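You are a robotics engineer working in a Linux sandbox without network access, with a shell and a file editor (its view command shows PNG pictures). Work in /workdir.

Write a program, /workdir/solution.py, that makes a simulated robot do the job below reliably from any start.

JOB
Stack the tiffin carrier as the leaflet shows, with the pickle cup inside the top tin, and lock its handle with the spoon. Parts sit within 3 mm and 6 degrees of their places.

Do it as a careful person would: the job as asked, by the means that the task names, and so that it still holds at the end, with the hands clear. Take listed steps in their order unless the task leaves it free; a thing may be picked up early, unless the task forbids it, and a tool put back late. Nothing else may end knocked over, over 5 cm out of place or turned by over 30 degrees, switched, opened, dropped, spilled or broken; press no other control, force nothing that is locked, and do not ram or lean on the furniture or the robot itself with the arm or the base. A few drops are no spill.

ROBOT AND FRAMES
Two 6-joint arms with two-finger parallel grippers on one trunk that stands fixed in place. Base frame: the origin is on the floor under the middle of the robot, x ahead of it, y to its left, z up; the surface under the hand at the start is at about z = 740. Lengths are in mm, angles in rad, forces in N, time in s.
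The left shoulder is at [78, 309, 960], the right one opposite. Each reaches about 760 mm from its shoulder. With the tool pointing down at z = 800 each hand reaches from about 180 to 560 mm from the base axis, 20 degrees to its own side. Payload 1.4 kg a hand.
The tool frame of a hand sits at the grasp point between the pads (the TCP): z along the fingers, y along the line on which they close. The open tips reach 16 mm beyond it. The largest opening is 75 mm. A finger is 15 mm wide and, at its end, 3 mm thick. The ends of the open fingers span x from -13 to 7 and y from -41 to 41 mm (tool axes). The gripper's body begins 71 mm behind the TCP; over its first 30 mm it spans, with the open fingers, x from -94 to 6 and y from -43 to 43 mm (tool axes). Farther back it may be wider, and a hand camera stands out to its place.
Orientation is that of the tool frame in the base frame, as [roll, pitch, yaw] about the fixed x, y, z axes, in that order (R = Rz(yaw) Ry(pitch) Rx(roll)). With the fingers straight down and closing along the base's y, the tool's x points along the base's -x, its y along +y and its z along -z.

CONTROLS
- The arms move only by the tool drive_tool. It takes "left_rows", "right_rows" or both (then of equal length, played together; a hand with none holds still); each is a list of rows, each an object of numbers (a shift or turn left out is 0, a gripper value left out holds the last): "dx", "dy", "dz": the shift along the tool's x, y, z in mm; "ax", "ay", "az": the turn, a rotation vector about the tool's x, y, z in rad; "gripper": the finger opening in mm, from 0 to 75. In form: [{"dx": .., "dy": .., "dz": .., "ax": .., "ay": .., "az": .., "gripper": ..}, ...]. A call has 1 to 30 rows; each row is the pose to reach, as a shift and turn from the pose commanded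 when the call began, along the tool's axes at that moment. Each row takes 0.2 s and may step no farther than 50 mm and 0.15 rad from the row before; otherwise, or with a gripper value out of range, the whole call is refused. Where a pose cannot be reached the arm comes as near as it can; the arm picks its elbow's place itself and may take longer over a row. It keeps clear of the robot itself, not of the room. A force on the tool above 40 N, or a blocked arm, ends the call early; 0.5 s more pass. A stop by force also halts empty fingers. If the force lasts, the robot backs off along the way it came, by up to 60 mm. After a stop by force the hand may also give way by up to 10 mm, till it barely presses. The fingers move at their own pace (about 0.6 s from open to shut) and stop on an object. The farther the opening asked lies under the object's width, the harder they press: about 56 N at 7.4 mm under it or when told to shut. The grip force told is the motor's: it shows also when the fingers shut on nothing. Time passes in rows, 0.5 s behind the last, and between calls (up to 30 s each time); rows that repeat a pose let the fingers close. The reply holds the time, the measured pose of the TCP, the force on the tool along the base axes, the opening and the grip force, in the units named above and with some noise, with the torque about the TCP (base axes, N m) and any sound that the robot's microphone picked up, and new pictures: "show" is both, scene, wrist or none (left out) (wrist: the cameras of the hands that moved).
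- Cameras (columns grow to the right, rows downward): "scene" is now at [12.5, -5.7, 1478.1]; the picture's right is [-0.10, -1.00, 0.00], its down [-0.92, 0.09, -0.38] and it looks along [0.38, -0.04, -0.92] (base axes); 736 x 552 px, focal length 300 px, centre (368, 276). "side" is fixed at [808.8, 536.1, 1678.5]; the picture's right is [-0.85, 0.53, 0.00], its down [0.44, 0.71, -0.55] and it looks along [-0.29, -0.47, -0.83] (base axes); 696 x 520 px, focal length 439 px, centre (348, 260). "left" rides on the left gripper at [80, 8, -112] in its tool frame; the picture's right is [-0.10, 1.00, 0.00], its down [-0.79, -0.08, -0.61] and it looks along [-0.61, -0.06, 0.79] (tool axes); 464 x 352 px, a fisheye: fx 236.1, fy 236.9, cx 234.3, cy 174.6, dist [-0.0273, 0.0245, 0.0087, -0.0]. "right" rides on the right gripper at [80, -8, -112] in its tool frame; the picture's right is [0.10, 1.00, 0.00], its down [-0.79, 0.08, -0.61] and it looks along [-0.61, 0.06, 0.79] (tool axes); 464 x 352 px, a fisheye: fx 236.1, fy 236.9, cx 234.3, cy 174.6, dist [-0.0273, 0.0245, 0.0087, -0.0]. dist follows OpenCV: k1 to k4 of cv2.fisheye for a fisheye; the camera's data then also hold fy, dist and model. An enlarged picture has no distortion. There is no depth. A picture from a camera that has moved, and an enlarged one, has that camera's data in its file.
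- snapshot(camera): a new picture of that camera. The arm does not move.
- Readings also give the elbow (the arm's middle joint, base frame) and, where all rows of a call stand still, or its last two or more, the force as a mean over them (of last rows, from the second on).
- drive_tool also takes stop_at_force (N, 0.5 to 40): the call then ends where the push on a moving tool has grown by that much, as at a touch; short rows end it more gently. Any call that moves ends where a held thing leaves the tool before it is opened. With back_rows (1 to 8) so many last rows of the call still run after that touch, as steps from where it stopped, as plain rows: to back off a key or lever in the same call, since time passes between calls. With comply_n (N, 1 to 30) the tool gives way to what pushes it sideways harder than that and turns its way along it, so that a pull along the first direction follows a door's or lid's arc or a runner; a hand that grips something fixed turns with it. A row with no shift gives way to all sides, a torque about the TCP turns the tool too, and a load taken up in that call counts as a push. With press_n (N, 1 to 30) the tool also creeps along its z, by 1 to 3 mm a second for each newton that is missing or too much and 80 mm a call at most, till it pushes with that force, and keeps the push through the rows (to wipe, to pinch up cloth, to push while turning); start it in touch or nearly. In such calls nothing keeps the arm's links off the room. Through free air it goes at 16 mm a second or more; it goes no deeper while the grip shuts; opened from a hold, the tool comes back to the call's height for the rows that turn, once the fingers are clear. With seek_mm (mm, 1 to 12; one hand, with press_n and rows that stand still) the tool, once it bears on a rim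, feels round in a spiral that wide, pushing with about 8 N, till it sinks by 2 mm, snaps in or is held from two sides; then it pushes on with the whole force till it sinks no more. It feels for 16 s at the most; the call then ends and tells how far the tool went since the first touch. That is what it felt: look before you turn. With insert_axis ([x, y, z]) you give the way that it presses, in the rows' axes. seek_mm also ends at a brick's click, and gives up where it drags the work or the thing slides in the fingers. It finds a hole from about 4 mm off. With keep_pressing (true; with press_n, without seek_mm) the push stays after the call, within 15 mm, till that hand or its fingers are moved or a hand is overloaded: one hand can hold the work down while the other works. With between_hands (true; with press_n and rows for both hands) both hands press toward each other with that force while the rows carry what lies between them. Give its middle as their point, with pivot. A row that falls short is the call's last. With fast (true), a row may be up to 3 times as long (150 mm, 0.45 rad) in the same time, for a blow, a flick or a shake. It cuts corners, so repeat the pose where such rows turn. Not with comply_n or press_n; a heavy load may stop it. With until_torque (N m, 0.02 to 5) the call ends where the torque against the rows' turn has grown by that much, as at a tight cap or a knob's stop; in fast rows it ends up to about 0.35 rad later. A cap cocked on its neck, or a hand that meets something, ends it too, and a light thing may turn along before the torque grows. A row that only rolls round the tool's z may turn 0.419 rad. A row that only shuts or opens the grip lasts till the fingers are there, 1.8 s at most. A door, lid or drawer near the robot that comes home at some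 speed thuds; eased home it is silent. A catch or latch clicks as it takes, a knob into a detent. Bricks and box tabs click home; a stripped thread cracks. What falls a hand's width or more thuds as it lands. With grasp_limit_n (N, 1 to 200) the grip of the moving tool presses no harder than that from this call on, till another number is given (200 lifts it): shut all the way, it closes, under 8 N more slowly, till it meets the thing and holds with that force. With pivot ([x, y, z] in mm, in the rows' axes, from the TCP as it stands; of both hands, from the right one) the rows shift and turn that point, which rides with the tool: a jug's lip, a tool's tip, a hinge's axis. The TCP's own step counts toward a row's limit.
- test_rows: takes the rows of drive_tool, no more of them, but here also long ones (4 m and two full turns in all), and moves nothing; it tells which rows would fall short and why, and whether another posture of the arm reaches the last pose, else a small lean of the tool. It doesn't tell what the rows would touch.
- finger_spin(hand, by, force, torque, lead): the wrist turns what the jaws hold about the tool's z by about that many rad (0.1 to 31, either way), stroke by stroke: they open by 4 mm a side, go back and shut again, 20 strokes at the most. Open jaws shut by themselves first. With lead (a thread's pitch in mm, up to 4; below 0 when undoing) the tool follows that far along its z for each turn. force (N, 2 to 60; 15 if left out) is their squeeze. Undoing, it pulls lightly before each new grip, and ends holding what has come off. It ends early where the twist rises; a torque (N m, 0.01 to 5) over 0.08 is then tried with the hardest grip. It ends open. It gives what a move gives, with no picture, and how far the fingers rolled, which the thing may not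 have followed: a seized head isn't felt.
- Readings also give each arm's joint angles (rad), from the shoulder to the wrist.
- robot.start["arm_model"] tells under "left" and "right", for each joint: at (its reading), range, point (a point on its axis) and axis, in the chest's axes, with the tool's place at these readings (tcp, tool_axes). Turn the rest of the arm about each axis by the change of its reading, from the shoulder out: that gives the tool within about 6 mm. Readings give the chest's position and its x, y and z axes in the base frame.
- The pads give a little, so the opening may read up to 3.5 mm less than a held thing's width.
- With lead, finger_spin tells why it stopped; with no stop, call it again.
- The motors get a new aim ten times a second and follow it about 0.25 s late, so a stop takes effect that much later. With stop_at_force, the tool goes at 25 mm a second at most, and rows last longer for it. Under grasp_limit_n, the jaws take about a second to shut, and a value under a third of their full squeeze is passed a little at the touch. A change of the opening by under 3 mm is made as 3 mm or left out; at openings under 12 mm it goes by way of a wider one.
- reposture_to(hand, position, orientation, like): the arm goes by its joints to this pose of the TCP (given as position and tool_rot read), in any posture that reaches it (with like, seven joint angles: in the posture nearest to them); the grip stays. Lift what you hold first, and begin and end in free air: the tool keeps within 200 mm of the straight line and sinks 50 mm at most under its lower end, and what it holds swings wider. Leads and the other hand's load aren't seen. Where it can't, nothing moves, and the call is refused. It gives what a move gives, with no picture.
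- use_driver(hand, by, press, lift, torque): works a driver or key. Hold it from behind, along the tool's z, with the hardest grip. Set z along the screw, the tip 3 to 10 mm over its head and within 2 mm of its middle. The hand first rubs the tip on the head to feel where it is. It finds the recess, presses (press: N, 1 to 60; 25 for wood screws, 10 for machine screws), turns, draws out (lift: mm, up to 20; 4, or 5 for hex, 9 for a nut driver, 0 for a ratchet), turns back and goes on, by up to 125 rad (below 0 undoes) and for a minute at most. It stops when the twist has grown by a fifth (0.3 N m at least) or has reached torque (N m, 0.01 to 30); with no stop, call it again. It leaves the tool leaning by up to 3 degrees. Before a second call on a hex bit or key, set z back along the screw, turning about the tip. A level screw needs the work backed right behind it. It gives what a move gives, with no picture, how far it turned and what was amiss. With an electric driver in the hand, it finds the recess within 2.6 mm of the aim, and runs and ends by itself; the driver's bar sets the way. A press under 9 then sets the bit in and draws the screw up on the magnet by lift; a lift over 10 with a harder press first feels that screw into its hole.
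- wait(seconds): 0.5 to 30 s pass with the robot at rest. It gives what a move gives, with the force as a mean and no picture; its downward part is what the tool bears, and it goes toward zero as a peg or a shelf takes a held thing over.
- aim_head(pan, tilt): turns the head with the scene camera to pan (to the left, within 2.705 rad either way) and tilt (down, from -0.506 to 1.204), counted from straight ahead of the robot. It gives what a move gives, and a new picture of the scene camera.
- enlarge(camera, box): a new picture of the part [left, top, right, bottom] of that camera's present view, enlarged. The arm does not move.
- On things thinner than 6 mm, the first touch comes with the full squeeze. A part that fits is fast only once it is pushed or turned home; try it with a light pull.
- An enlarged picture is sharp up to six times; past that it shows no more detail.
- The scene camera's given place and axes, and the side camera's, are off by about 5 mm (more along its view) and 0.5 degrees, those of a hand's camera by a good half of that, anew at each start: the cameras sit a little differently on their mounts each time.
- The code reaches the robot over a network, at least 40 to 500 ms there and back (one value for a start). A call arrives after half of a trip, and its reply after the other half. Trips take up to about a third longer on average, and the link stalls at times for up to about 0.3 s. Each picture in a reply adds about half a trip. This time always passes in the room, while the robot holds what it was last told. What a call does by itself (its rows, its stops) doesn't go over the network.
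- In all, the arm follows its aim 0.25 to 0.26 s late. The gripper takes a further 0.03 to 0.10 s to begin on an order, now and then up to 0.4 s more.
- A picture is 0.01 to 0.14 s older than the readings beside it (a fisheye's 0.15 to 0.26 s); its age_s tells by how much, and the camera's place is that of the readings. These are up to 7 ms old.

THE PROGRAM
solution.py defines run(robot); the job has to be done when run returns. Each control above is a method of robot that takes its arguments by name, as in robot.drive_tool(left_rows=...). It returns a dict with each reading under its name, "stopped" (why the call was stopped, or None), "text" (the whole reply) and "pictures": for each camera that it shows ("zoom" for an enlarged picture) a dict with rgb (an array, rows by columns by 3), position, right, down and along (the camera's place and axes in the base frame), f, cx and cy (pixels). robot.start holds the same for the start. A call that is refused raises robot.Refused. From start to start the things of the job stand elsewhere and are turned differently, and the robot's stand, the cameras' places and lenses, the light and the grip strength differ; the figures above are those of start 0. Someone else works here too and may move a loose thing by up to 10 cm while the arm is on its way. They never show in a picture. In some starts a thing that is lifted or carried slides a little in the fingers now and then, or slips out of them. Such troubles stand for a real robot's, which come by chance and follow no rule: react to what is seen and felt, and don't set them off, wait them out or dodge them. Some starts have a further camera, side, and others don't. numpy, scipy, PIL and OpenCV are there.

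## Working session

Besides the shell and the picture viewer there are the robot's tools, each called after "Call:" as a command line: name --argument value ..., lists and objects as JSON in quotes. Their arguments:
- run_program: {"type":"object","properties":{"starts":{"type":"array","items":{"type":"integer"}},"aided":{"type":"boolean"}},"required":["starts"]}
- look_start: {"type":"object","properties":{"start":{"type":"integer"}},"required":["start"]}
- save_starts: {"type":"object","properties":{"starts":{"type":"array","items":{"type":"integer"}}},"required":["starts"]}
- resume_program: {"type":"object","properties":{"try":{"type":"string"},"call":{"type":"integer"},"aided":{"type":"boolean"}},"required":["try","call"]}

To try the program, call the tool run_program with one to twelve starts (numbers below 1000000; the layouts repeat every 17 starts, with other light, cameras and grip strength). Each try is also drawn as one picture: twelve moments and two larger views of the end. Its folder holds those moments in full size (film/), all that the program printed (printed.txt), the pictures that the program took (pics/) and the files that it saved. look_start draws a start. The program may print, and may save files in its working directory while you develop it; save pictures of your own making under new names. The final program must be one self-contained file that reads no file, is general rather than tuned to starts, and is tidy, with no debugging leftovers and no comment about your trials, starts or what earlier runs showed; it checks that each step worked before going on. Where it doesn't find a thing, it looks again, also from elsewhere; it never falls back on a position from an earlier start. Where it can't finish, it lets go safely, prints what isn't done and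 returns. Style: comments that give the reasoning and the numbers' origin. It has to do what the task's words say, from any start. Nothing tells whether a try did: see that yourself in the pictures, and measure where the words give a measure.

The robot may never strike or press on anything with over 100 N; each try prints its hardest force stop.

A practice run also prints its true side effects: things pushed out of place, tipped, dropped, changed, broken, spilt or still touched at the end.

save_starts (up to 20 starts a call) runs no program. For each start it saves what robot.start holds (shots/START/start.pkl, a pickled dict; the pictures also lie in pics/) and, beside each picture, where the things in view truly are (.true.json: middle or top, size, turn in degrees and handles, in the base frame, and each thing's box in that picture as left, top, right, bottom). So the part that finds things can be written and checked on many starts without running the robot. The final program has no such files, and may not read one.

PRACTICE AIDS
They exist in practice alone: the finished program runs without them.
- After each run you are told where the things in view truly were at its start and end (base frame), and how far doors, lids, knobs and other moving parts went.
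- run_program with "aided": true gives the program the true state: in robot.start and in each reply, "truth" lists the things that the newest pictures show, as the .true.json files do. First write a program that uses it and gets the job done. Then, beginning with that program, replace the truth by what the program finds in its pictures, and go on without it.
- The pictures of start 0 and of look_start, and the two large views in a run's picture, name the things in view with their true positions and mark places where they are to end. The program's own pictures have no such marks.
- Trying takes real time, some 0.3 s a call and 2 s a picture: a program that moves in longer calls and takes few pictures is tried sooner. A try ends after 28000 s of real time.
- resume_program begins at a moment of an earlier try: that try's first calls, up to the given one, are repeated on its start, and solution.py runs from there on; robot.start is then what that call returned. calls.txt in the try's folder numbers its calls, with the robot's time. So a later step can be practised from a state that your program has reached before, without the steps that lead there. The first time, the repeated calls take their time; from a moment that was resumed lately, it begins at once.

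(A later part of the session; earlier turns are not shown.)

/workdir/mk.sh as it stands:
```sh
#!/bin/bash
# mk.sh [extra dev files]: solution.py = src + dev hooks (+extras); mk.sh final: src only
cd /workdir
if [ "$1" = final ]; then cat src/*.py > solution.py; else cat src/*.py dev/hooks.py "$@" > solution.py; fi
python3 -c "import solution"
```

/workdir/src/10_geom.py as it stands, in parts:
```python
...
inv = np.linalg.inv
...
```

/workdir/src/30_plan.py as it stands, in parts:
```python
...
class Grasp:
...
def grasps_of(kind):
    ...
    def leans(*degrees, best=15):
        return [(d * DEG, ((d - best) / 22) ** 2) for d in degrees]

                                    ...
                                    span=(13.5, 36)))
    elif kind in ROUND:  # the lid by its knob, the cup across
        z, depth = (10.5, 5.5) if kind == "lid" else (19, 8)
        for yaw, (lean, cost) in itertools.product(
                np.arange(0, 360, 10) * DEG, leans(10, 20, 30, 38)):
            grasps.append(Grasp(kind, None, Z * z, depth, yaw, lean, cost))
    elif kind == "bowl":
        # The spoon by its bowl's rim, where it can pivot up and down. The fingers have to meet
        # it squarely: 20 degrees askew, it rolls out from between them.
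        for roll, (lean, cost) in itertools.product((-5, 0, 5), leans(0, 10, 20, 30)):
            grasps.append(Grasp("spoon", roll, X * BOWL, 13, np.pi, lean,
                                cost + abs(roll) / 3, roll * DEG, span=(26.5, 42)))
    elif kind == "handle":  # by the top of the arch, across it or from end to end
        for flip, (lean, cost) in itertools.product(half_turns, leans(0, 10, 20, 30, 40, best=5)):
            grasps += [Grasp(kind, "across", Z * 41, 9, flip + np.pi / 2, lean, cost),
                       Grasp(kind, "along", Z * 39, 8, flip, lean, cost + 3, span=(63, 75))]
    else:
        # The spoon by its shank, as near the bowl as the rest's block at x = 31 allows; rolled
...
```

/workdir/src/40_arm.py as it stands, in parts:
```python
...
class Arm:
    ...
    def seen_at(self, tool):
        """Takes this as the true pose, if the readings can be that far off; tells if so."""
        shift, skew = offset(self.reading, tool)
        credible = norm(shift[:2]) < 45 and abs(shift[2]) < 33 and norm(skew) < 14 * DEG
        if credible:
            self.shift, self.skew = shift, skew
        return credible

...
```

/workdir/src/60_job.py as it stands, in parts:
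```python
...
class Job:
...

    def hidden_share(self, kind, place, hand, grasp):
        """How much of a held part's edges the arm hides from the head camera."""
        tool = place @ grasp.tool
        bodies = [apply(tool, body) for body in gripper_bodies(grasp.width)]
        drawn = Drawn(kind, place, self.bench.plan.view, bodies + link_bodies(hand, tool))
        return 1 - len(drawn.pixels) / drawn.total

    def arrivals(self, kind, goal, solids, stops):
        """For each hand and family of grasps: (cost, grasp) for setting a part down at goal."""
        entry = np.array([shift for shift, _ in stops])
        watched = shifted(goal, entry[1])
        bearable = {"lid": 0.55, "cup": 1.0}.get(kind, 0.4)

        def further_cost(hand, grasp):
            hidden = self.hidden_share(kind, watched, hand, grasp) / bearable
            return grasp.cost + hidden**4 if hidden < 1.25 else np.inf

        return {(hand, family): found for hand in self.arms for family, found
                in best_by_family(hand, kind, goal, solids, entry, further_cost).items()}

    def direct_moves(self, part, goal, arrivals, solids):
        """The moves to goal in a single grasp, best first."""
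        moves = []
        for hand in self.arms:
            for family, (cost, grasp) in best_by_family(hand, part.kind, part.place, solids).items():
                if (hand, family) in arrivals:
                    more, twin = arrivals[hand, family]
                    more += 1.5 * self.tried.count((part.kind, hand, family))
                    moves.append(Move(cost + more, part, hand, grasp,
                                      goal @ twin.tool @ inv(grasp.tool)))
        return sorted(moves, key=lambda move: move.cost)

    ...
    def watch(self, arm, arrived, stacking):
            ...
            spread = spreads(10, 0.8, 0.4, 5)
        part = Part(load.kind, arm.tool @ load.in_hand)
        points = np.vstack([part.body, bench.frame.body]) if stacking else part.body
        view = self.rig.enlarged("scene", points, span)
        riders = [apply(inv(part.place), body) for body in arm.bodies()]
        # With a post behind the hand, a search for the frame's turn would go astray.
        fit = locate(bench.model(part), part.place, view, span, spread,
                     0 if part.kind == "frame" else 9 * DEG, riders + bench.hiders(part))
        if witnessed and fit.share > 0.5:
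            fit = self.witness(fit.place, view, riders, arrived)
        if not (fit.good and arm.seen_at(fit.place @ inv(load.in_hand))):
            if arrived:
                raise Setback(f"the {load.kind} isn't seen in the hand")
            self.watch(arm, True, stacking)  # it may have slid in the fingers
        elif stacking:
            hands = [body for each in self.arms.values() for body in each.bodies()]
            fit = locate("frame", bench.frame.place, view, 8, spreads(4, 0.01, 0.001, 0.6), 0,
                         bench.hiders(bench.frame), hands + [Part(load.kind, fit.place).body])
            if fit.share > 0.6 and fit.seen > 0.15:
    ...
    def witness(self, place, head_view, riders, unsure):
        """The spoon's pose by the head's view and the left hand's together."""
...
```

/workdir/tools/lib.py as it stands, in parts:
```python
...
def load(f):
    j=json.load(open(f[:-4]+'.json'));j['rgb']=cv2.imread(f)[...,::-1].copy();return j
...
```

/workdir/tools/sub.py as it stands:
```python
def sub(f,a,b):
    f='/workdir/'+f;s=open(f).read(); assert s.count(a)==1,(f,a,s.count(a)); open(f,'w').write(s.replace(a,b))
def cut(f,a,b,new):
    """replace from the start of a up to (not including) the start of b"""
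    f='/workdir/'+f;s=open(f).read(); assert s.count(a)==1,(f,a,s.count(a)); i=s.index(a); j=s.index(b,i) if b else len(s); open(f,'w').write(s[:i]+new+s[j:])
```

```bash
cd /workdir; python3 - <<'E'
exec(open('tools/sub.py').read())
J='src/60_job.py'
old=open('bak/src_run041/60_job.py').read()
cut(J,'    def hidden_share','    def direct_moves',old[old.index('    def arrivals('):old.index('    def direct_moves')])
sub('src/30_plan.py','''        # it squarely: 20 degrees askew, it rolls out from between them.
        for roll, (lean, cost) in itertools.product((-5, 0, 5), leans(0, 10, 20, 30)):''','''        # it squarely: 20 degrees askew, it rolls out from between them. Upright, they hide it.
        for roll, (lean, cost) in itertools.product((-5, 0, 5), leans(0, 10, 20, 30, best=30)):''')
sub(J,'''        if witnessed and fit.share > 0.5:
            fit = self.witness(fit.place, view, riders, arrived)
        if not (fit.good and arm.seen_at(fit.place @ inv(load.in_hand))):''','''        sure = fit.good
        if witnessed and fit.share > 0.5:  # two views make up for how little each shows
            fit = self.witness(fit.place, view, riders, arrived)
            sure = fit.share > 0.5
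        if not (sure and arm.seen_at(fit.place @ inv(load.in_hand))):''')
E
grep -h "TAKE.*cup\|SEATED.*cup" runs/041_start7[2569]/log.txt | cut -c1-130; cat tools/t_end.py | head -20
```

```text
TAKE 521 t=959 cup left [520.  281.5 740. ] -> [348.   -2.9 842.8] lean 20 cost 2.8 None
TAKE 551 t=1014 cup left [494.3 269.9 740. ] -> [348.   -2.9 842.9] lean 30 cost 3.7 None
SEATED? 584 5 cup [ 1.   2.3 -0.3] [0.2 0.6 0. ]
TAKE 584 t=1077 cup right [349.   -0.5 842.6] -> [348.   -2.9 842.9] lean 20 cost 3.0 None
SEATED? 609 5 cup [ 0.8  0.5 -0.3] [0.1 0.6 0. ]
TAKE 342 t=586 cup left [315.1 399.9 740. ] -> [414.4  -0.5 842.2] lean 20 cost 3.3 None
TAKE 365 t=625 cup left [314.6 402.2 740. ] -> [414.3  -0.5 842.3] lean 30 cost 3.9 None
SEATED? 402 5 cup [ 0.4  2.  -0.4] [0.3 0.8 0. ]
TAKE 402 t=695 cup right [414.8   1.4 841.9] -> [414.3  -0.5 842.3] lean 20 cost 3.2 None
SEATED? 430 5 cup [ 1.1 -0.3 -0.4] [0.2 0.9 0. ]
TAKE 356 t=530 cup left [353.8 534.2 740. ] -> [351.9  -0.1 842.7] lean 20 cost 2.7 None
TAKE 389 t=575 cup left [352.8 533.8 740. ] -> [351.8  -0.1 842.8] lean 30 cost 3.8 None
SEATED? 427 5 cup [ 1.6  2.8 -0.3] [0.2 0.4 0. ]
TAKE 427 t=644 cup right [353.4   2.7 842.5] -> [351.8  -0.1 842.8] lean 20 cost 3.2 None
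SEATED? 462 5 cup [ 0.4 -0.  -0.3] [0.2 0.4 0. ]
TAKE 337 t=621 cup left [336.6 510.6 740. ] -> [363.6  -0.7 842.7] lean 20 cost 2.8 None
TAKE 361 t=665 cup left [363.8 461.9 740. ] -> [363.6  -0.7 842.8] lean 30 cost 3.8 None
SEATED? 398 5 cup [ 1.9  2.5 -0.5] [0.2 0.8 0. ]
TAKE 398 t=742 cup right [365.4   1.8 842.4] -> [363.6  -0.7 842.9] lean 20 cost 3.4 None
SEATED? 444 5 cup [ 0.5  0.1 -0.5] [0.1 0.8 0. ]
exec(open('/workdir/tools/state.py').read())
import re,collections
np.set_printoptions(precision=2)
S=collections.defaultdict(list);T=collections.defaultdict(list)
for d in sorted(glob.glob('runs/'+sys.argv[1]+'*')):
    txt=open(d+'/log.txt').read()
    for m in re.finditer(r'SEATED\? \d+ (\d) (\w+) \[(.*?)\] \[(.*?)\]\n +-> True',txt): S[int(m[1]),m[2]].append(np.array((m[3]+' '+m[4]).split(),float))
    L=[e for e in pickle.load(open(d+'/log.pkl','rb')) if e.get('truth')]
    if not L: continue
    tr=L[-1]['truth'];f=[t for t in tr if t['name']=='tiffin frame'][0]
    P=sorted((t for t in tr if norm(np.subtract(t['centre'][:2],f['centre'][:2]))<30 and t is not f),key=lambda t:t['centre'][2])
    for t in P: T[round(t['centre'][2]/6)*6,t['name']].append(np.r_[np.subtract(t['centre'][:2],f['centre'][:2]),(t['yaw']-f['yaw']+90)%180-90,t['tilt']])
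for k,v in S.items(): print(k,'est mean',np.mean(v,0),'sd',np.std(v,0))
for k,v in sorted(T.items()): print(k,len(v),'true mean',np.mean(v,0),'max',np.abs(v).max(0))
```

```bash
cd /workdir; ./mk.sh; cp -r src bak/src_run043; python3 -m pyflakes solution.py 2>/dev/null | head
```

```text
(no output)
```

Call:
run_program --starts '[72,76,78,80,81,83,84,86,89,91,93,95]' --aided true

```text
start 72: the program ran to its end; ended at 1026 s after 570 calls; force stops 0; side effects: none; picture: runs/043_start72/film.png
truly, at the start (base frame, mm): tiffin frame middle [403.0, -30.0, 829.0], turned -91.0 degrees; tiffin tin middle [526.0, 140.0, 764.0], turned -22.0 degrees; tin lid middle [299.0, 211.0, 750.0], turned 63.0 degrees; tiffin tin middle [464.0, -195.0, 764.0], turned 39.0 degrees; tin lid middle [240.0, -286.0, 750.0], turned -7.0 degrees; tiffin tin middle [422.0, 417.0, 764.0], turned -93.0 degrees; tin lid middle [437.0, -481.0, 750.0], turned 137.0 degrees; pickle cup middle [516.0, 279.0, 752.0], turned -77.0 degrees; carrying handle middle [274.0, -59.0, 763.0], turned -86.0 degrees; locking spoon middle [198.0, -99.0, 761.0], turned -88.0 degrees; spoon rest middle [198.0, -94.0, 752.0], turned -88.0 degrees
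truly, at the end (base frame, mm): tiffin frame middle [348.0, -3.0, 829.0], turned -88.0 degrees; tiffin tin middle [349.0, -3.0, 815.0], turned -88.0 degrees; tin lid middle [349.0, -3.0, 832.0], turned 65.0 degrees; tiffin tin middle [349.0, -3.0, 862.0], turned 91.0 degrees; tin lid middle [349.0, -3.0, 878.0], turned -36.0 degrees; tiffin tin middle [349.0, -3.0, 769.0], turned 91.0 degrees; tin lid middle [348.0, -3.0, 785.0], turned 179.0 degrees; pickle cup middle [349.0, -2.0, 854.0], turned -146.0 degrees; carrying handle middle [348.0, -2.0, 911.0], turned 91.0 degrees; locking spoon middle [348.0, -23.0, 896.0], turned -89.0 degrees; spoon rest middle [198.0, -94.0, 752.0], turned -88.0 degrees
259 Trying again: the tin isn't where it was
han@22 fra@53 tin@86 ok lid@134 ok tin@171 ok lid@219 ok tin@256 tin@266 ok cup@300 ok lid@356 ok han@392 ok spo@437 spo@496 cpu 72

start 76: the program ran to its end; ended at 928 s after 607 calls; force stops 0; side effects: none; picture: runs/043_start76/film.png
truly, at the start (base frame, mm): tiffin frame middle [434.0, 162.0, 829.0], turned 177.0 degrees; tiffin tin middle [532.0, 370.0, 764.0], turned -74.0 degrees; tin lid middle [354.0, 348.0, 750.0], turned 49.0 degrees; tiffin tin middle [540.0, -25.0, 764.0], turned 90.0 degrees; tin lid middle [305.0, 3.0, 750.0], turned -83.0 degrees; tiffin tin middle [513.0, 593.0, 764.0], turned 115.0 degrees; tin lid middle [466.0, -208.0, 750.0], turned 125.0 degrees; pickle cup middle [342.0, 532.0, 752.0], turned -148.0 degrees; carrying handle middle [285.0, 165.0, 763.0], turned -116.0 degrees; locking spoon middle [181.0, 210.0, 761.0], turned -90.0 degrees; spoon rest middle [181.0, 215.0, 752.0], turned -90.0 degrees
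truly, at the end (base frame, mm): tiffin frame middle [346.0, -1.0, 829.0], turned -94.0 degrees; tiffin tin middle [347.0, -2.0, 769.0], turned 86.0 degrees; tin lid middle [347.0, -2.0, 878.0], turned -86.0 degrees; tiffin tin middle [347.0, -2.0, 862.0], turned 86.0 degrees; tin lid middle [347.0, -2.0, 785.0], turned -35.0 degrees; tiffin tin middle [347.0, -1.0, 815.0], turned -94.0 degrees; tin lid middle [347.0, 0.0, 832.0], turned -160.0 degrees; pickle cup middle [346.0, 0.0, 854.0], turned 59.0 degrees; carrying handle middle [346.0, -1.0, 911.0], turned -93.0 degrees; locking spoon middle [344.0, -20.0, 896.0], turned -94.0 degrees; spoon rest middle [181.0, 212.0, 752.0], turned -91.0 degrees
lid@42 fra@72 tin@102 ok lid@153 ok tin@192 ok lid@245 ok tin@287 ok cup@329 ok lid@377 ok han@421 ok spo@485 spo@554 cpu 85

start 78: the program ran to its end; ended at 846 s after 522 calls; force stops 0; side effects: none; picture: runs/043_start78/film.png
truly, at the start (base frame, mm): tiffin frame middle [404.0, 7.0, 829.0], turned -95.0 degrees; tiffin tin middle [520.0, 186.0, 764.0], turned -118.0 degrees; tin lid middle [312.0, 173.0, 750.0], turned -92.0 degrees; tiffin tin middle [586.0, -75.0, 764.0], turned 104.0 degrees; tin lid middle [340.0, -147.0, 750.0], turned -79.0 degrees; tiffin tin middle [366.0, 466.0, 764.0], turned -42.0 degrees; tin lid middle [364.0, -316.0, 750.0], turned 48.0 degrees; pickle cup middle [316.0, 278.0, 752.0], turned -176.0 degrees; carrying handle middle [285.0, 20.0, 763.0], turned -90.0 degrees; locking spoon middle [194.0, -52.0, 761.0], turned -75.0 degrees; spoon rest middle [193.0, -47.0, 752.0], turned -75.0 degrees
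truly, at the end (base frame, mm): tiffin frame middle [366.0, -1.0, 829.0], turned -92.0 degrees; tiffin tin middle [368.0, -1.0, 815.0], turned 88.0 degrees; tin lid middle [368.0, -2.0, 878.0], turned -44.0 degrees; tiffin tin middle [368.0, -1.0, 862.0], turned 88.0 degrees; tin lid middle [368.0, 0.0, 832.0], turned -71.0 degrees; tiffin tin middle [367.0, 0.0, 769.0], turned -92.0 degrees; tin lid middle [368.0, 0.0, 785.0], turned 117.0 degrees; pickle cup middle [367.0, 0.0, 854.0], turned -165.0 degrees; carrying handle middle [367.0, -1.0, 911.0], turned -92.0 degrees; locking spoon middle [365.0, -20.0, 896.0], turned -92.0 degrees
262 Trying again: the tin isn't where it was
han@22 fra@56 tin@84 ok lid@128 ok tin@170 ok lid@224 ok tin@259 tin@269 ok cup@306 ok lid@340 ok han@374 ok spo@419 spo@481 cpu 75

start 80: the program ran to its end; ended at 1223 s after 715 calls; force stops 0; side effects: none; picture: runs/043_start80/film.png
truly, at the start (base frame, mm): tiffin frame middle [429.0, 139.0, 829.0], turned -138.0 degrees; tiffin tin middle [440.0, 395.0, 764.0], turned -100.0 degrees; tin lid middle [276.0, 513.0, 750.0], turned -131.0 degrees; tiffin tin middle [621.0, 35.0, 764.0], turned -163.0 degrees; tin lid middle [283.0, -151.0, 750.0], turned -150.0 degrees; tiffin tin middle [457.0, 602.0, 764.0], turned -140.0 degrees; tin lid middle [529.0, -197.0, 750.0], turned -171.0 degrees; pickle cup middle [263.0, 370.0, 752.0], turned -13.0 degrees; carrying handle middle [281.0, 167.0, 763.0], turned -87.0 degrees; locking spoon middle [202.0, 190.0, 761.0], turned -98.0 degrees; spoon rest middle [203.0, 195.0, 752.0], turned -98.0 degrees; leaflet middle [706.0, 419.0, 873.0], turned -81.0 degrees
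truly, at the end (base frame, mm): tiffin frame middle [358.0, -4.0, 829.0], turned -94.0 degrees; tiffin tin middle [359.0, -4.0, 769.0], turned 85.0 degrees; tin lid middle [359.0, -4.0, 785.0], turned -111.0 degrees; tiffin tin middle [359.0, -4.0, 862.0], turned 86.0 degrees; tin lid middle [359.0, -3.0, 878.0], turned 155.0 degrees; tiffin tin middle [358.0, -4.0, 815.0], turned 85.0 degrees; tin lid middle [357.0, -3.0, 832.0], turned -95.0 degrees; pickle cup middle [359.0, -3.0, 854.0], turned -22.0 degrees; carrying handle middle [358.0, -3.0, 911.0], turned -95.0 degrees; locking spoon middle [356.0, -24.0, 896.0], turned -95.0 degrees; spoon rest middle [202.0, 194.0, 752.0], turned -98.0 degrees
631 Trying again: the spoon isn't where it was
644 Trying again: the spoon isn't where it was
657 Trying again: the spoon isn't where it was
670 Trying again: the spoon isn't where it was
685 Trying again: the spoon isn't where it was
699 Trying again: the spoon isn't where it was
715 Not done, as the spoon isn't where it was. Still to go on: spoon.
fra@26 tin@63 ok lid@103 ok tin@137 ok lid@179 ok tin@218 ok cup@263 NO cup@316 NO cup@363 ok lid@410 ok han@450 ok spo@501 spo@571 spo@622 spo@636 spo@649 spo@662 spo@675 spo@690 spo@704 cpu 100

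start 81: the program ran to its end; ended at 1178 s after 624 calls; force stops 0; side effects: none; picture: runs/043_start81/film.png
truly, at the start (base frame, mm): tiffin frame middle [461.0, 11.0, 829.0], turned -72.0 degrees; tiffin tin middle [453.0, 188.0, 764.0], turned -91.0 degrees; tin lid middle [261.0, 190.0, 750.0], turned -110.0 degrees; tiffin tin middle [451.0, -160.0, 764.0], turned -169.0 degrees; tin lid middle [271.0, -287.0, 750.0], turned -78.0 degrees; tiffin tin middle [281.0, 419.0, 764.0], turned -106.0 degrees; tin lid middle [514.0, -343.0, 750.0], turned -65.0 degrees; pickle cup middle [411.0, 324.0, 752.0], turned -102.0 degrees; carrying handle middle [312.0, -90.0, 763.0], turned 107.0 degrees; locking spoon middle [188.0, 3.0, 761.0], turned -93.0 degrees; spoon rest middle [189.0, 8.0, 752.0], turned -93.0 degrees; leaflet middle [673.0, 296.0, 873.0], turned -97.0 degrees
truly, at the end (base frame, mm): tiffin frame middle [346.0, 76.0, 829.0], turned -78.0 degrees; tiffin tin middle [347.0, 77.0, 862.0], turned -78.0 degrees; tin lid middle [347.0, 74.0, 785.0], turned -10.0 degrees; tiffin tin middle [347.0, 75.0, 815.0], turned 102.0 degrees; tin lid middle [347.0, 78.0, 878.0], turned 53.0 degrees; tiffin tin middle [347.0, 75.0, 769.0], turned 101.0 degrees; tin lid middle [347.0, 76.0, 832.0], turned -33.0 degrees; pickle cup middle [346.0, 78.0, 854.0], turned 139.0 degrees; carrying handle middle [346.0, 77.0, 911.0], turned 102.0 degrees; locking spoon middle [349.0, 57.0, 896.0], turned -79.0 degrees
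240 Trying again: the lid isn't seen in the hand
468 Trying again: the right arm was stopped: out of reach
481 Trying again: the right arm was stopped: out of reach
fra@41 tin@79 ok lid@121 ok tin@159 ok lid@203 lid@256 ok tin@292 ok cup@330 ok lid@367 ok han@406 ok spo@462 spo@478 spo@498 spo@562 cpu 102

start 83: the program ran to its end; ended at 1185 s after 721 calls; force stops 0; side effects: none; picture: runs/043_start83/film.png
truly, at the start (base frame, mm): tiffin frame middle [504.0, 44.0, 829.0], turned 86.0 degrees; tiffin tin middle [472.0, 220.0, 764.0], turned 95.0 degrees; tin lid middle [227.0, 248.0, 750.0], turned -89.0 degrees; tiffin tin middle [561.0, -105.0, 764.0], turned 2.0 degrees; tin lid middle [313.0, -162.0, 750.0], turned 0.0 degrees; tiffin tin middle [420.0, 388.0, 764.0], turned -32.0 degrees; tin lid middle [542.0, -285.0, 750.0], turned 19.0 degrees; pickle cup middle [292.0, 356.0, 752.0], turned -19.0 degrees; carrying handle middle [349.0, 114.0, 763.0], turned -94.0 degrees; locking spoon middle [203.0, 42.0, 761.0], turned -113.0 degrees; spoon rest middle [205.0, 47.0, 752.0], turned -113.0 degrees
truly, at the end (base frame, mm): tiffin frame middle [381.0, -24.0, 829.0], turned 84.0 degrees; tiffin tin middle [382.0, -23.0, 862.0], turned 84.0 degrees; tin lid middle [382.0, -23.0, 878.0], turned -135.0 degrees; tiffin tin middle [382.0, -23.0, 769.0], turned 84.0 degrees; tin lid middle [381.0, -23.0, 832.0], turned 24.0 degrees; tiffin tin middle [382.0, -23.0, 815.0], turned -96.0 degrees; tin lid middle [382.0, -23.0, 785.0], turned 13.0 degrees; pickle cup middle [382.0, -22.0, 854.0], turned 177.0 degrees; carrying handle middle [382.0, -25.0, 911.0], turned -96.0 degrees; locking spoon middle [203.0,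 44.0, 762.0], turned -113.0 degrees
509 Trying again: the spoon isn't seen in the hand
557 Trying again: the spoon isn't in view and in reach
592 Trying again: the spoon isn't in view and in reach
627 Trying again: the spoon isn't in view and in reach
662 Trying again: the spoon isn't in view and in reach
682 Trying again: the spoon isn't where it was
721 Not done, as the spoon isn't in view and in reach. Still to go on: spoon.
han@38 fra@69 tin@107 ok lid@154 ok tin@202 ok lid@244 ok tin@284 ok cup@331 ok lid@384 ok han@434 ok spo@486 spo@674 cpu 182

start 84: the program ran to its end; ended at 1093 s after 625 calls; force stops 0; side effects: none; picture: runs/043_start84/film.png
truly, at the start (base frame, mm): tiffin frame middle [489.0, -29.0, 829.0], turned 58.0 degrees; tiffin tin middle [486.0, 189.0, 764.0], turned -116.0 degrees; tin lid middle [316.0, 144.0, 750.0], turned -75.0 degrees; tiffin tin middle [618.0, -203.0, 764.0], turned 162.0 degrees; tin lid middle [309.0, -177.0, 750.0], turned -88.0 degrees; tiffin tin middle [496.0, 388.0, 764.0], turned 99.0 degrees; tin lid middle [432.0, -349.0, 750.0], turned -159.0 degrees; pickle cup middle [333.0, 308.0, 752.0], turned 14.0 degrees; carrying handle middle [314.0, -22.0, 763.0], turned -104.0 degrees; locking spoon middle [215.0, -43.0, 761.0], turned -92.0 degrees; spoon rest middle [215.0, -38.0, 752.0], turned -92.0 degrees
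truly, at the end (base frame, mm): tiffin frame middle [358.0, 3.0, 829.0], turned 89.0 degrees; tiffin tin middle [359.0, 4.0, 862.0], turned 89.0 degrees; tin lid middle [360.0, 4.0, 878.0], turned -66.0 degrees; tiffin tin middle [359.0, 3.0, 769.0], turned -91.0 degrees; tin lid middle [359.0, 3.0, 832.0], turned -91.0 degrees; tiffin tin middle [358.0, 3.0, 815.0], turned -93.0 degrees; tin lid middle [359.0, 3.0, 785.0], turned -110.0 degrees; pickle cup middle [359.0, 4.0, 854.0], turned 14.0 degrees; carrying handle middle [359.0, 4.0, 911.0], turned 89.0 degrees; locking spoon middle [357.0, -16.0, 896.0], turned -91.0 degrees
546 Trying again: the spoon isn't where it was
561 Trying again: the spoon isn't where it was
576 Trying again: the spoon isn't where it was
589 Trying again: the spoon isn't where it was
604 Trying again: the spoon isn't where it was
620 Trying again: the spoon isn't where it was
625 The handle is locked, but the spoon's bowl isn't level.
han@22 fra@48 tin@82 ok lid@124 ok tin@161 ok lid@196 ok tin@231 ok cup@268 ok lid@302 ok han@350 ok spo@392 spo@455 spo@508 spo@538 spo@551 spo@566 spo@581 spo@594 spo@609 cpu 90

start 86: the program ran to its end; ended at 1121 s after 596 calls; force stops 0; side effects: none; picture: runs/043_start86/film.png
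truly, at the start (base frame, mm): tiffin frame middle [471.0, 62.0, 829.0], turned 19.0 degrees; tiffin tin middle [494.0, 285.0, 764.0], turned -44.0 degrees; tin lid middle [318.0, 217.0, 750.0], turned -90.0 degrees; tiffin tin middle [563.0, -114.0, 764.0], turned -89.0 degrees; tin lid middle [279.0, -187.0, 750.0], turned -120.0 degrees; tiffin tin middle [476.0, 460.0, 764.0], turned -176.0 degrees; tin lid middle [561.0, -388.0, 750.0], turned -158.0 degrees; pickle cup middle [251.0, 406.0, 752.0], turned 146.0 degrees; carrying handle middle [336.0, 70.0, 763.0], turned -99.0 degrees; locking spoon middle [207.0, 123.0, 761.0], turned -98.0 degrees; spoon rest middle [208.0, 129.0, 752.0], turned -98.0 degrees
truly, at the end (base frame, mm): tiffin frame middle [374.0, -2.0, 829.0], turned 88.0 degrees; tiffin tin middle [375.0, -3.0, 815.0], turned -92.0 degrees; tin lid middle [375.0, -3.0, 785.0], turned -3.0 degrees; tiffin tin middle [375.0, -2.0, 862.0], turned -93.0 degrees; tin lid middle [374.0, -2.0, 832.0], turned -132.0 degrees; tiffin tin middle [375.0, -3.0, 769.0], turned 88.0 degrees; tin lid middle [375.0, -2.0, 878.0], turned -91.0 degrees; pickle cup middle [375.0, -1.0, 854.0], turned 121.0 degrees; carrying handle middle [375.0, -1.0, 911.0], turned 88.0 degrees; locking spoon middle [372.0, -21.0, 896.0], turned -93.0 degrees; spoon rest middle [208.0, 129.0, 752.0], turned -98.0 degrees
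28 Trying again: the handle isn't where it was
394 Trying again: the right arm was stopped: stopped in row 6 (right hand): the held thing left the tool; the commanded pose is 
han@25 han@35 fra@63 tin@97 ok lid@147 ok tin@187 ok lid@229 ok tin@262 ok cup@304 ok lid@347 ok han@384 han@403 ok spo@446 spo@513 spo@566 cpu 94

start 89: the program ran to its end; ended at 653 s after 397 calls; force stops 0; side effects: none; picture: runs/043_start89/film.png
truly, at the start (base frame, mm): tiffin frame middle [403.0, -30.0, 829.0], turned -91.0 degrees; tiffin tin middle [526.0, 140.0, 764.0], turned -22.0 degrees; tin lid middle [299.0, 211.0, 750.0], turned 63.0 degrees; tiffin tin middle [464.0, -195.0, 764.0], turned 39.0 degrees; tin lid middle [240.0, -286.0, 750.0], turned -7.0 degrees; tiffin tin middle [422.0, 417.0, 764.0], turned -93.0 degrees; tin lid middle [437.0, -481.0, 750.0], turned 137.0 degrees; pickle cup middle [516.0, 279.0, 752.0], turned -77.0 degrees; carrying handle middle [274.0, -59.0, 763.0], turned -86.0 degrees; locking spoon middle [198.0, -99.0, 761.0], turned -88.0 degrees; spoon rest middle [198.0, -94.0, 752.0], turned -88.0 degrees
truly, at the end (base frame, mm): tiffin frame middle [355.0, -1.0, 829.0], turned -89.0 degrees; tiffin tin middle [356.0, -1.0, 815.0], turned -89.0 degrees; tin lid middle [355.0, -1.0, 832.0], turned 65.0 degrees; tiffin tin middle [356.0, -1.0, 862.0], turned 91.0 degrees; tin lid middle [355.0, -2.0, 879.0], turned -37.0 degrees; tiffin tin middle [355.0, -1.0, 769.0], turned 91.0 degrees; tin lid middle [355.0, -1.0, 785.0], turned 169.0 degrees; pickle cup middle [357.0, 0.0, 854.0], turned -145.0 degrees; carrying handle middle [271.0, -62.0, 763.0], turned -88.0 degrees; locking spoon middle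 [198.0, -99.0, 761.0], turned -88.0 degrees
370 Trying again: no handle is in view and in reach
377 Trying again: no handle is in view and in reach
381 Trying again: no handle is in view and in reach
385 Trying again: no handle is in view and in reach
389 Trying again: no handle is in view and in reach
393 Trying again: no handle is in view and in reach
397 Not done, as no handle is in view and in reach. Still to go on: handle, spoon.
fra@33 tin@67 ok lid@117 ok tin@157 ok lid@203 ok tin@244 ok cup@285 ok lid@324 ok cpu 93

start 91: the program ran to its end; ended at 1036 s after 678 calls; force stops 0; side effects: none; picture: runs/043_start91/film.png
truly, at the start (base frame, mm): tiffin frame middle [423.0, -32.0, 829.0], turned 78.0 degrees; tiffin tin middle [474.0, 192.0, 764.0], turned -100.0 degrees; tin lid middle [333.0, 181.0, 750.0], turned -94.0 degrees; tiffin tin middle [544.0, -266.0, 764.0], turned 83.0 degrees; tin lid middle [401.0, -226.0, 750.0], turned -80.0 degrees; tiffin tin middle [432.0, 380.0, 764.0], turned -48.0 degrees; tin lid middle [348.0, -405.0, 750.0], turned -61.0 degrees; pickle cup middle [570.0, -124.0, 752.0], turned 121.0 degrees; carrying handle middle [295.0, -47.0, 763.0], turned -98.0 degrees; locking spoon middle [196.0, 1.0, 761.0], turned -105.0 degrees; spoon rest middle [198.0, 6.0, 752.0], turned -105.0 degrees
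truly, at the end (base frame, mm): tiffin frame middle [371.0, -32.0, 829.0], turned 86.0 degrees; tiffin tin middle [372.0, -31.0, 862.0], turned -94.0 degrees; tin lid middle [372.0, -31.0, 878.0], turned -108.0 degrees; tiffin tin middle [372.0, -32.0, 769.0], turned -94.0 degrees; tin lid middle [371.0, -32.0, 785.0], turned -154.0 degrees; tiffin tin middle [372.0, -32.0, 815.0], turned -94.0 degrees; tin lid middle [372.0, -32.0, 832.0], turned 105.0 degrees; pickle cup middle [372.0, -30.0, 854.0], turned 169.0 degrees; carrying handle middle [371.0, -30.0, 911.0], turned 86.0 degrees; locking spoon middle [369.0, -51.0, 896.0], turned -94.0 degrees
315 Trying again: the tin isn't where it was
han@39 fra@73 tin@109 ok lid@153 ok tin@196 ok lid@237 ok tin@277 tin@312 tin@326 ok cup@365 NO cup@397 ok lid@434 ok han@479 han@511 ok spo@573 spo@631 cpu 117

start 93: the program ran to its end; ended at 1113 s after 654 calls; force stops 0; side effects: none; picture: runs/043_start93/film.png
truly, at the start (base frame, mm): tiffin frame middle [434.0, 162.0, 829.0], turned 177.0 degrees; tiffin tin middle [532.0, 370.0, 764.0], turned -74.0 degrees; tin lid middle [354.0, 348.0, 750.0], turned 49.0 degrees; tiffin tin middle [540.0, -25.0, 764.0], turned 90.0 degrees; tin lid middle [305.0, 3.0, 750.0], turned -83.0 degrees; tiffin tin middle [513.0, 593.0, 764.0], turned 115.0 degrees; tin lid middle [466.0, -208.0, 750.0], turned 125.0 degrees; pickle cup middle [342.0, 532.0, 752.0], turned -148.0 degrees; carrying handle middle [285.0, 165.0, 763.0], turned -116.0 degrees; locking spoon middle [181.0, 210.0, 761.0], turned -90.0 degrees; spoon rest middle [181.0, 215.0, 752.0], turned -90.0 degrees
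truly, at the end (base frame, mm): tiffin frame middle [351.0, -3.0, 829.0], turned -91.0 degrees; tiffin tin middle [352.0, -3.0, 769.0], turned 89.0 degrees; tin lid middle [351.0, -4.0, 832.0], turned 17.0 degrees; tiffin tin middle [351.0, -3.0, 862.0], turned 89.0 degrees; tin lid middle [351.0, -3.0, 878.0], turned 6.0 degrees; tiffin tin middle [352.0, -4.0, 815.0], turned -91.0 degrees; tin lid middle [351.0, -2.0, 785.0], turned 124.0 degrees; pickle cup middle [351.0, -1.0, 854.0], turned 152.0 degrees; carrying handle middle [351.0, -2.0, 911.0], turned -91.0 degrees; locking spoon middle [349.0, -23.0, 896.0], turned -91.0 degrees; spoon rest middle [181.0, 214.0, 752.0], turned -91.0 degrees
607 Trying again: the spoon isn't where it was
622 Trying again: the spoon isn't where it was
lid@43 fra@71 tin@105 ok lid@162 ok tin@206 ok lid@253 ok tin@294 ok cup@336 ok lid@372 ok han@415 ok spo@470 spo@543 spo@597 spo@612 spo@627 cpu 131

start 95: the program ran to its end; ended at 915 s after 566 calls; force stops 0; side effects: none; picture: runs/043_start95/film.png
truly, at the start (base frame, mm): tiffin frame middle [404.0, 7.0, 829.0], turned -95.0 degrees; tiffin tin middle [520.0, 186.0, 764.0], turned -118.0 degrees; tin lid middle [312.0, 173.0, 750.0], turned -92.0 degrees; tiffin tin middle [586.0, -75.0, 764.0], turned 104.0 degrees; tin lid middle [340.0, -147.0, 750.0], turned -79.0 degrees; tiffin tin middle [366.0, 466.0, 764.0], turned -42.0 degrees; tin lid middle [364.0, -316.0, 750.0], turned 48.0 degrees; pickle cup middle [316.0, 278.0, 752.0], turned -176.0 degrees; carrying handle middle [285.0, 20.0, 763.0], turned -90.0 degrees; locking spoon middle [194.0, -52.0, 761.0], turned -75.0 degrees; spoon rest middle [193.0, -47.0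, 752.0], turned -75.0 degrees
truly, at the end (base frame, mm): tiffin frame middle [368.0, -8.0, 829.0], turned -91.0 degrees; tiffin tin middle [367.0, -6.0, 815.0], turned 89.0 degrees; tin lid middle [368.0, -8.0, 878.0], turned -143.0 degrees; tiffin tin middle [368.0, -8.0, 862.0], turned 89.0 degrees; tin lid middle [367.0, -7.0, 832.0], turned 0.0 degrees; tiffin tin middle [368.0, -7.0, 769.0], turned -92.0 degrees; tin lid middle [368.0, -6.0, 785.0], turned 117.0 degrees; pickle cup middle [368.0, -7.0, 854.0], turned 47.0 degrees; carrying handle middle [368.0, -7.0, 911.0], turned -92.0 degrees; locking spoon middle [366.0, -27.0, 896.0], turned -91.0 degrees
213 Trying again: the lid isn't where it was
han@22 fra@51 tin@80 ok lid@124 ok tin@165 ok lid@210 lid@220 ok tin@253 tin@281 ok cup@316 ok lid@351 ok han@394 ok spo@457 spo@517 cpu 84
```

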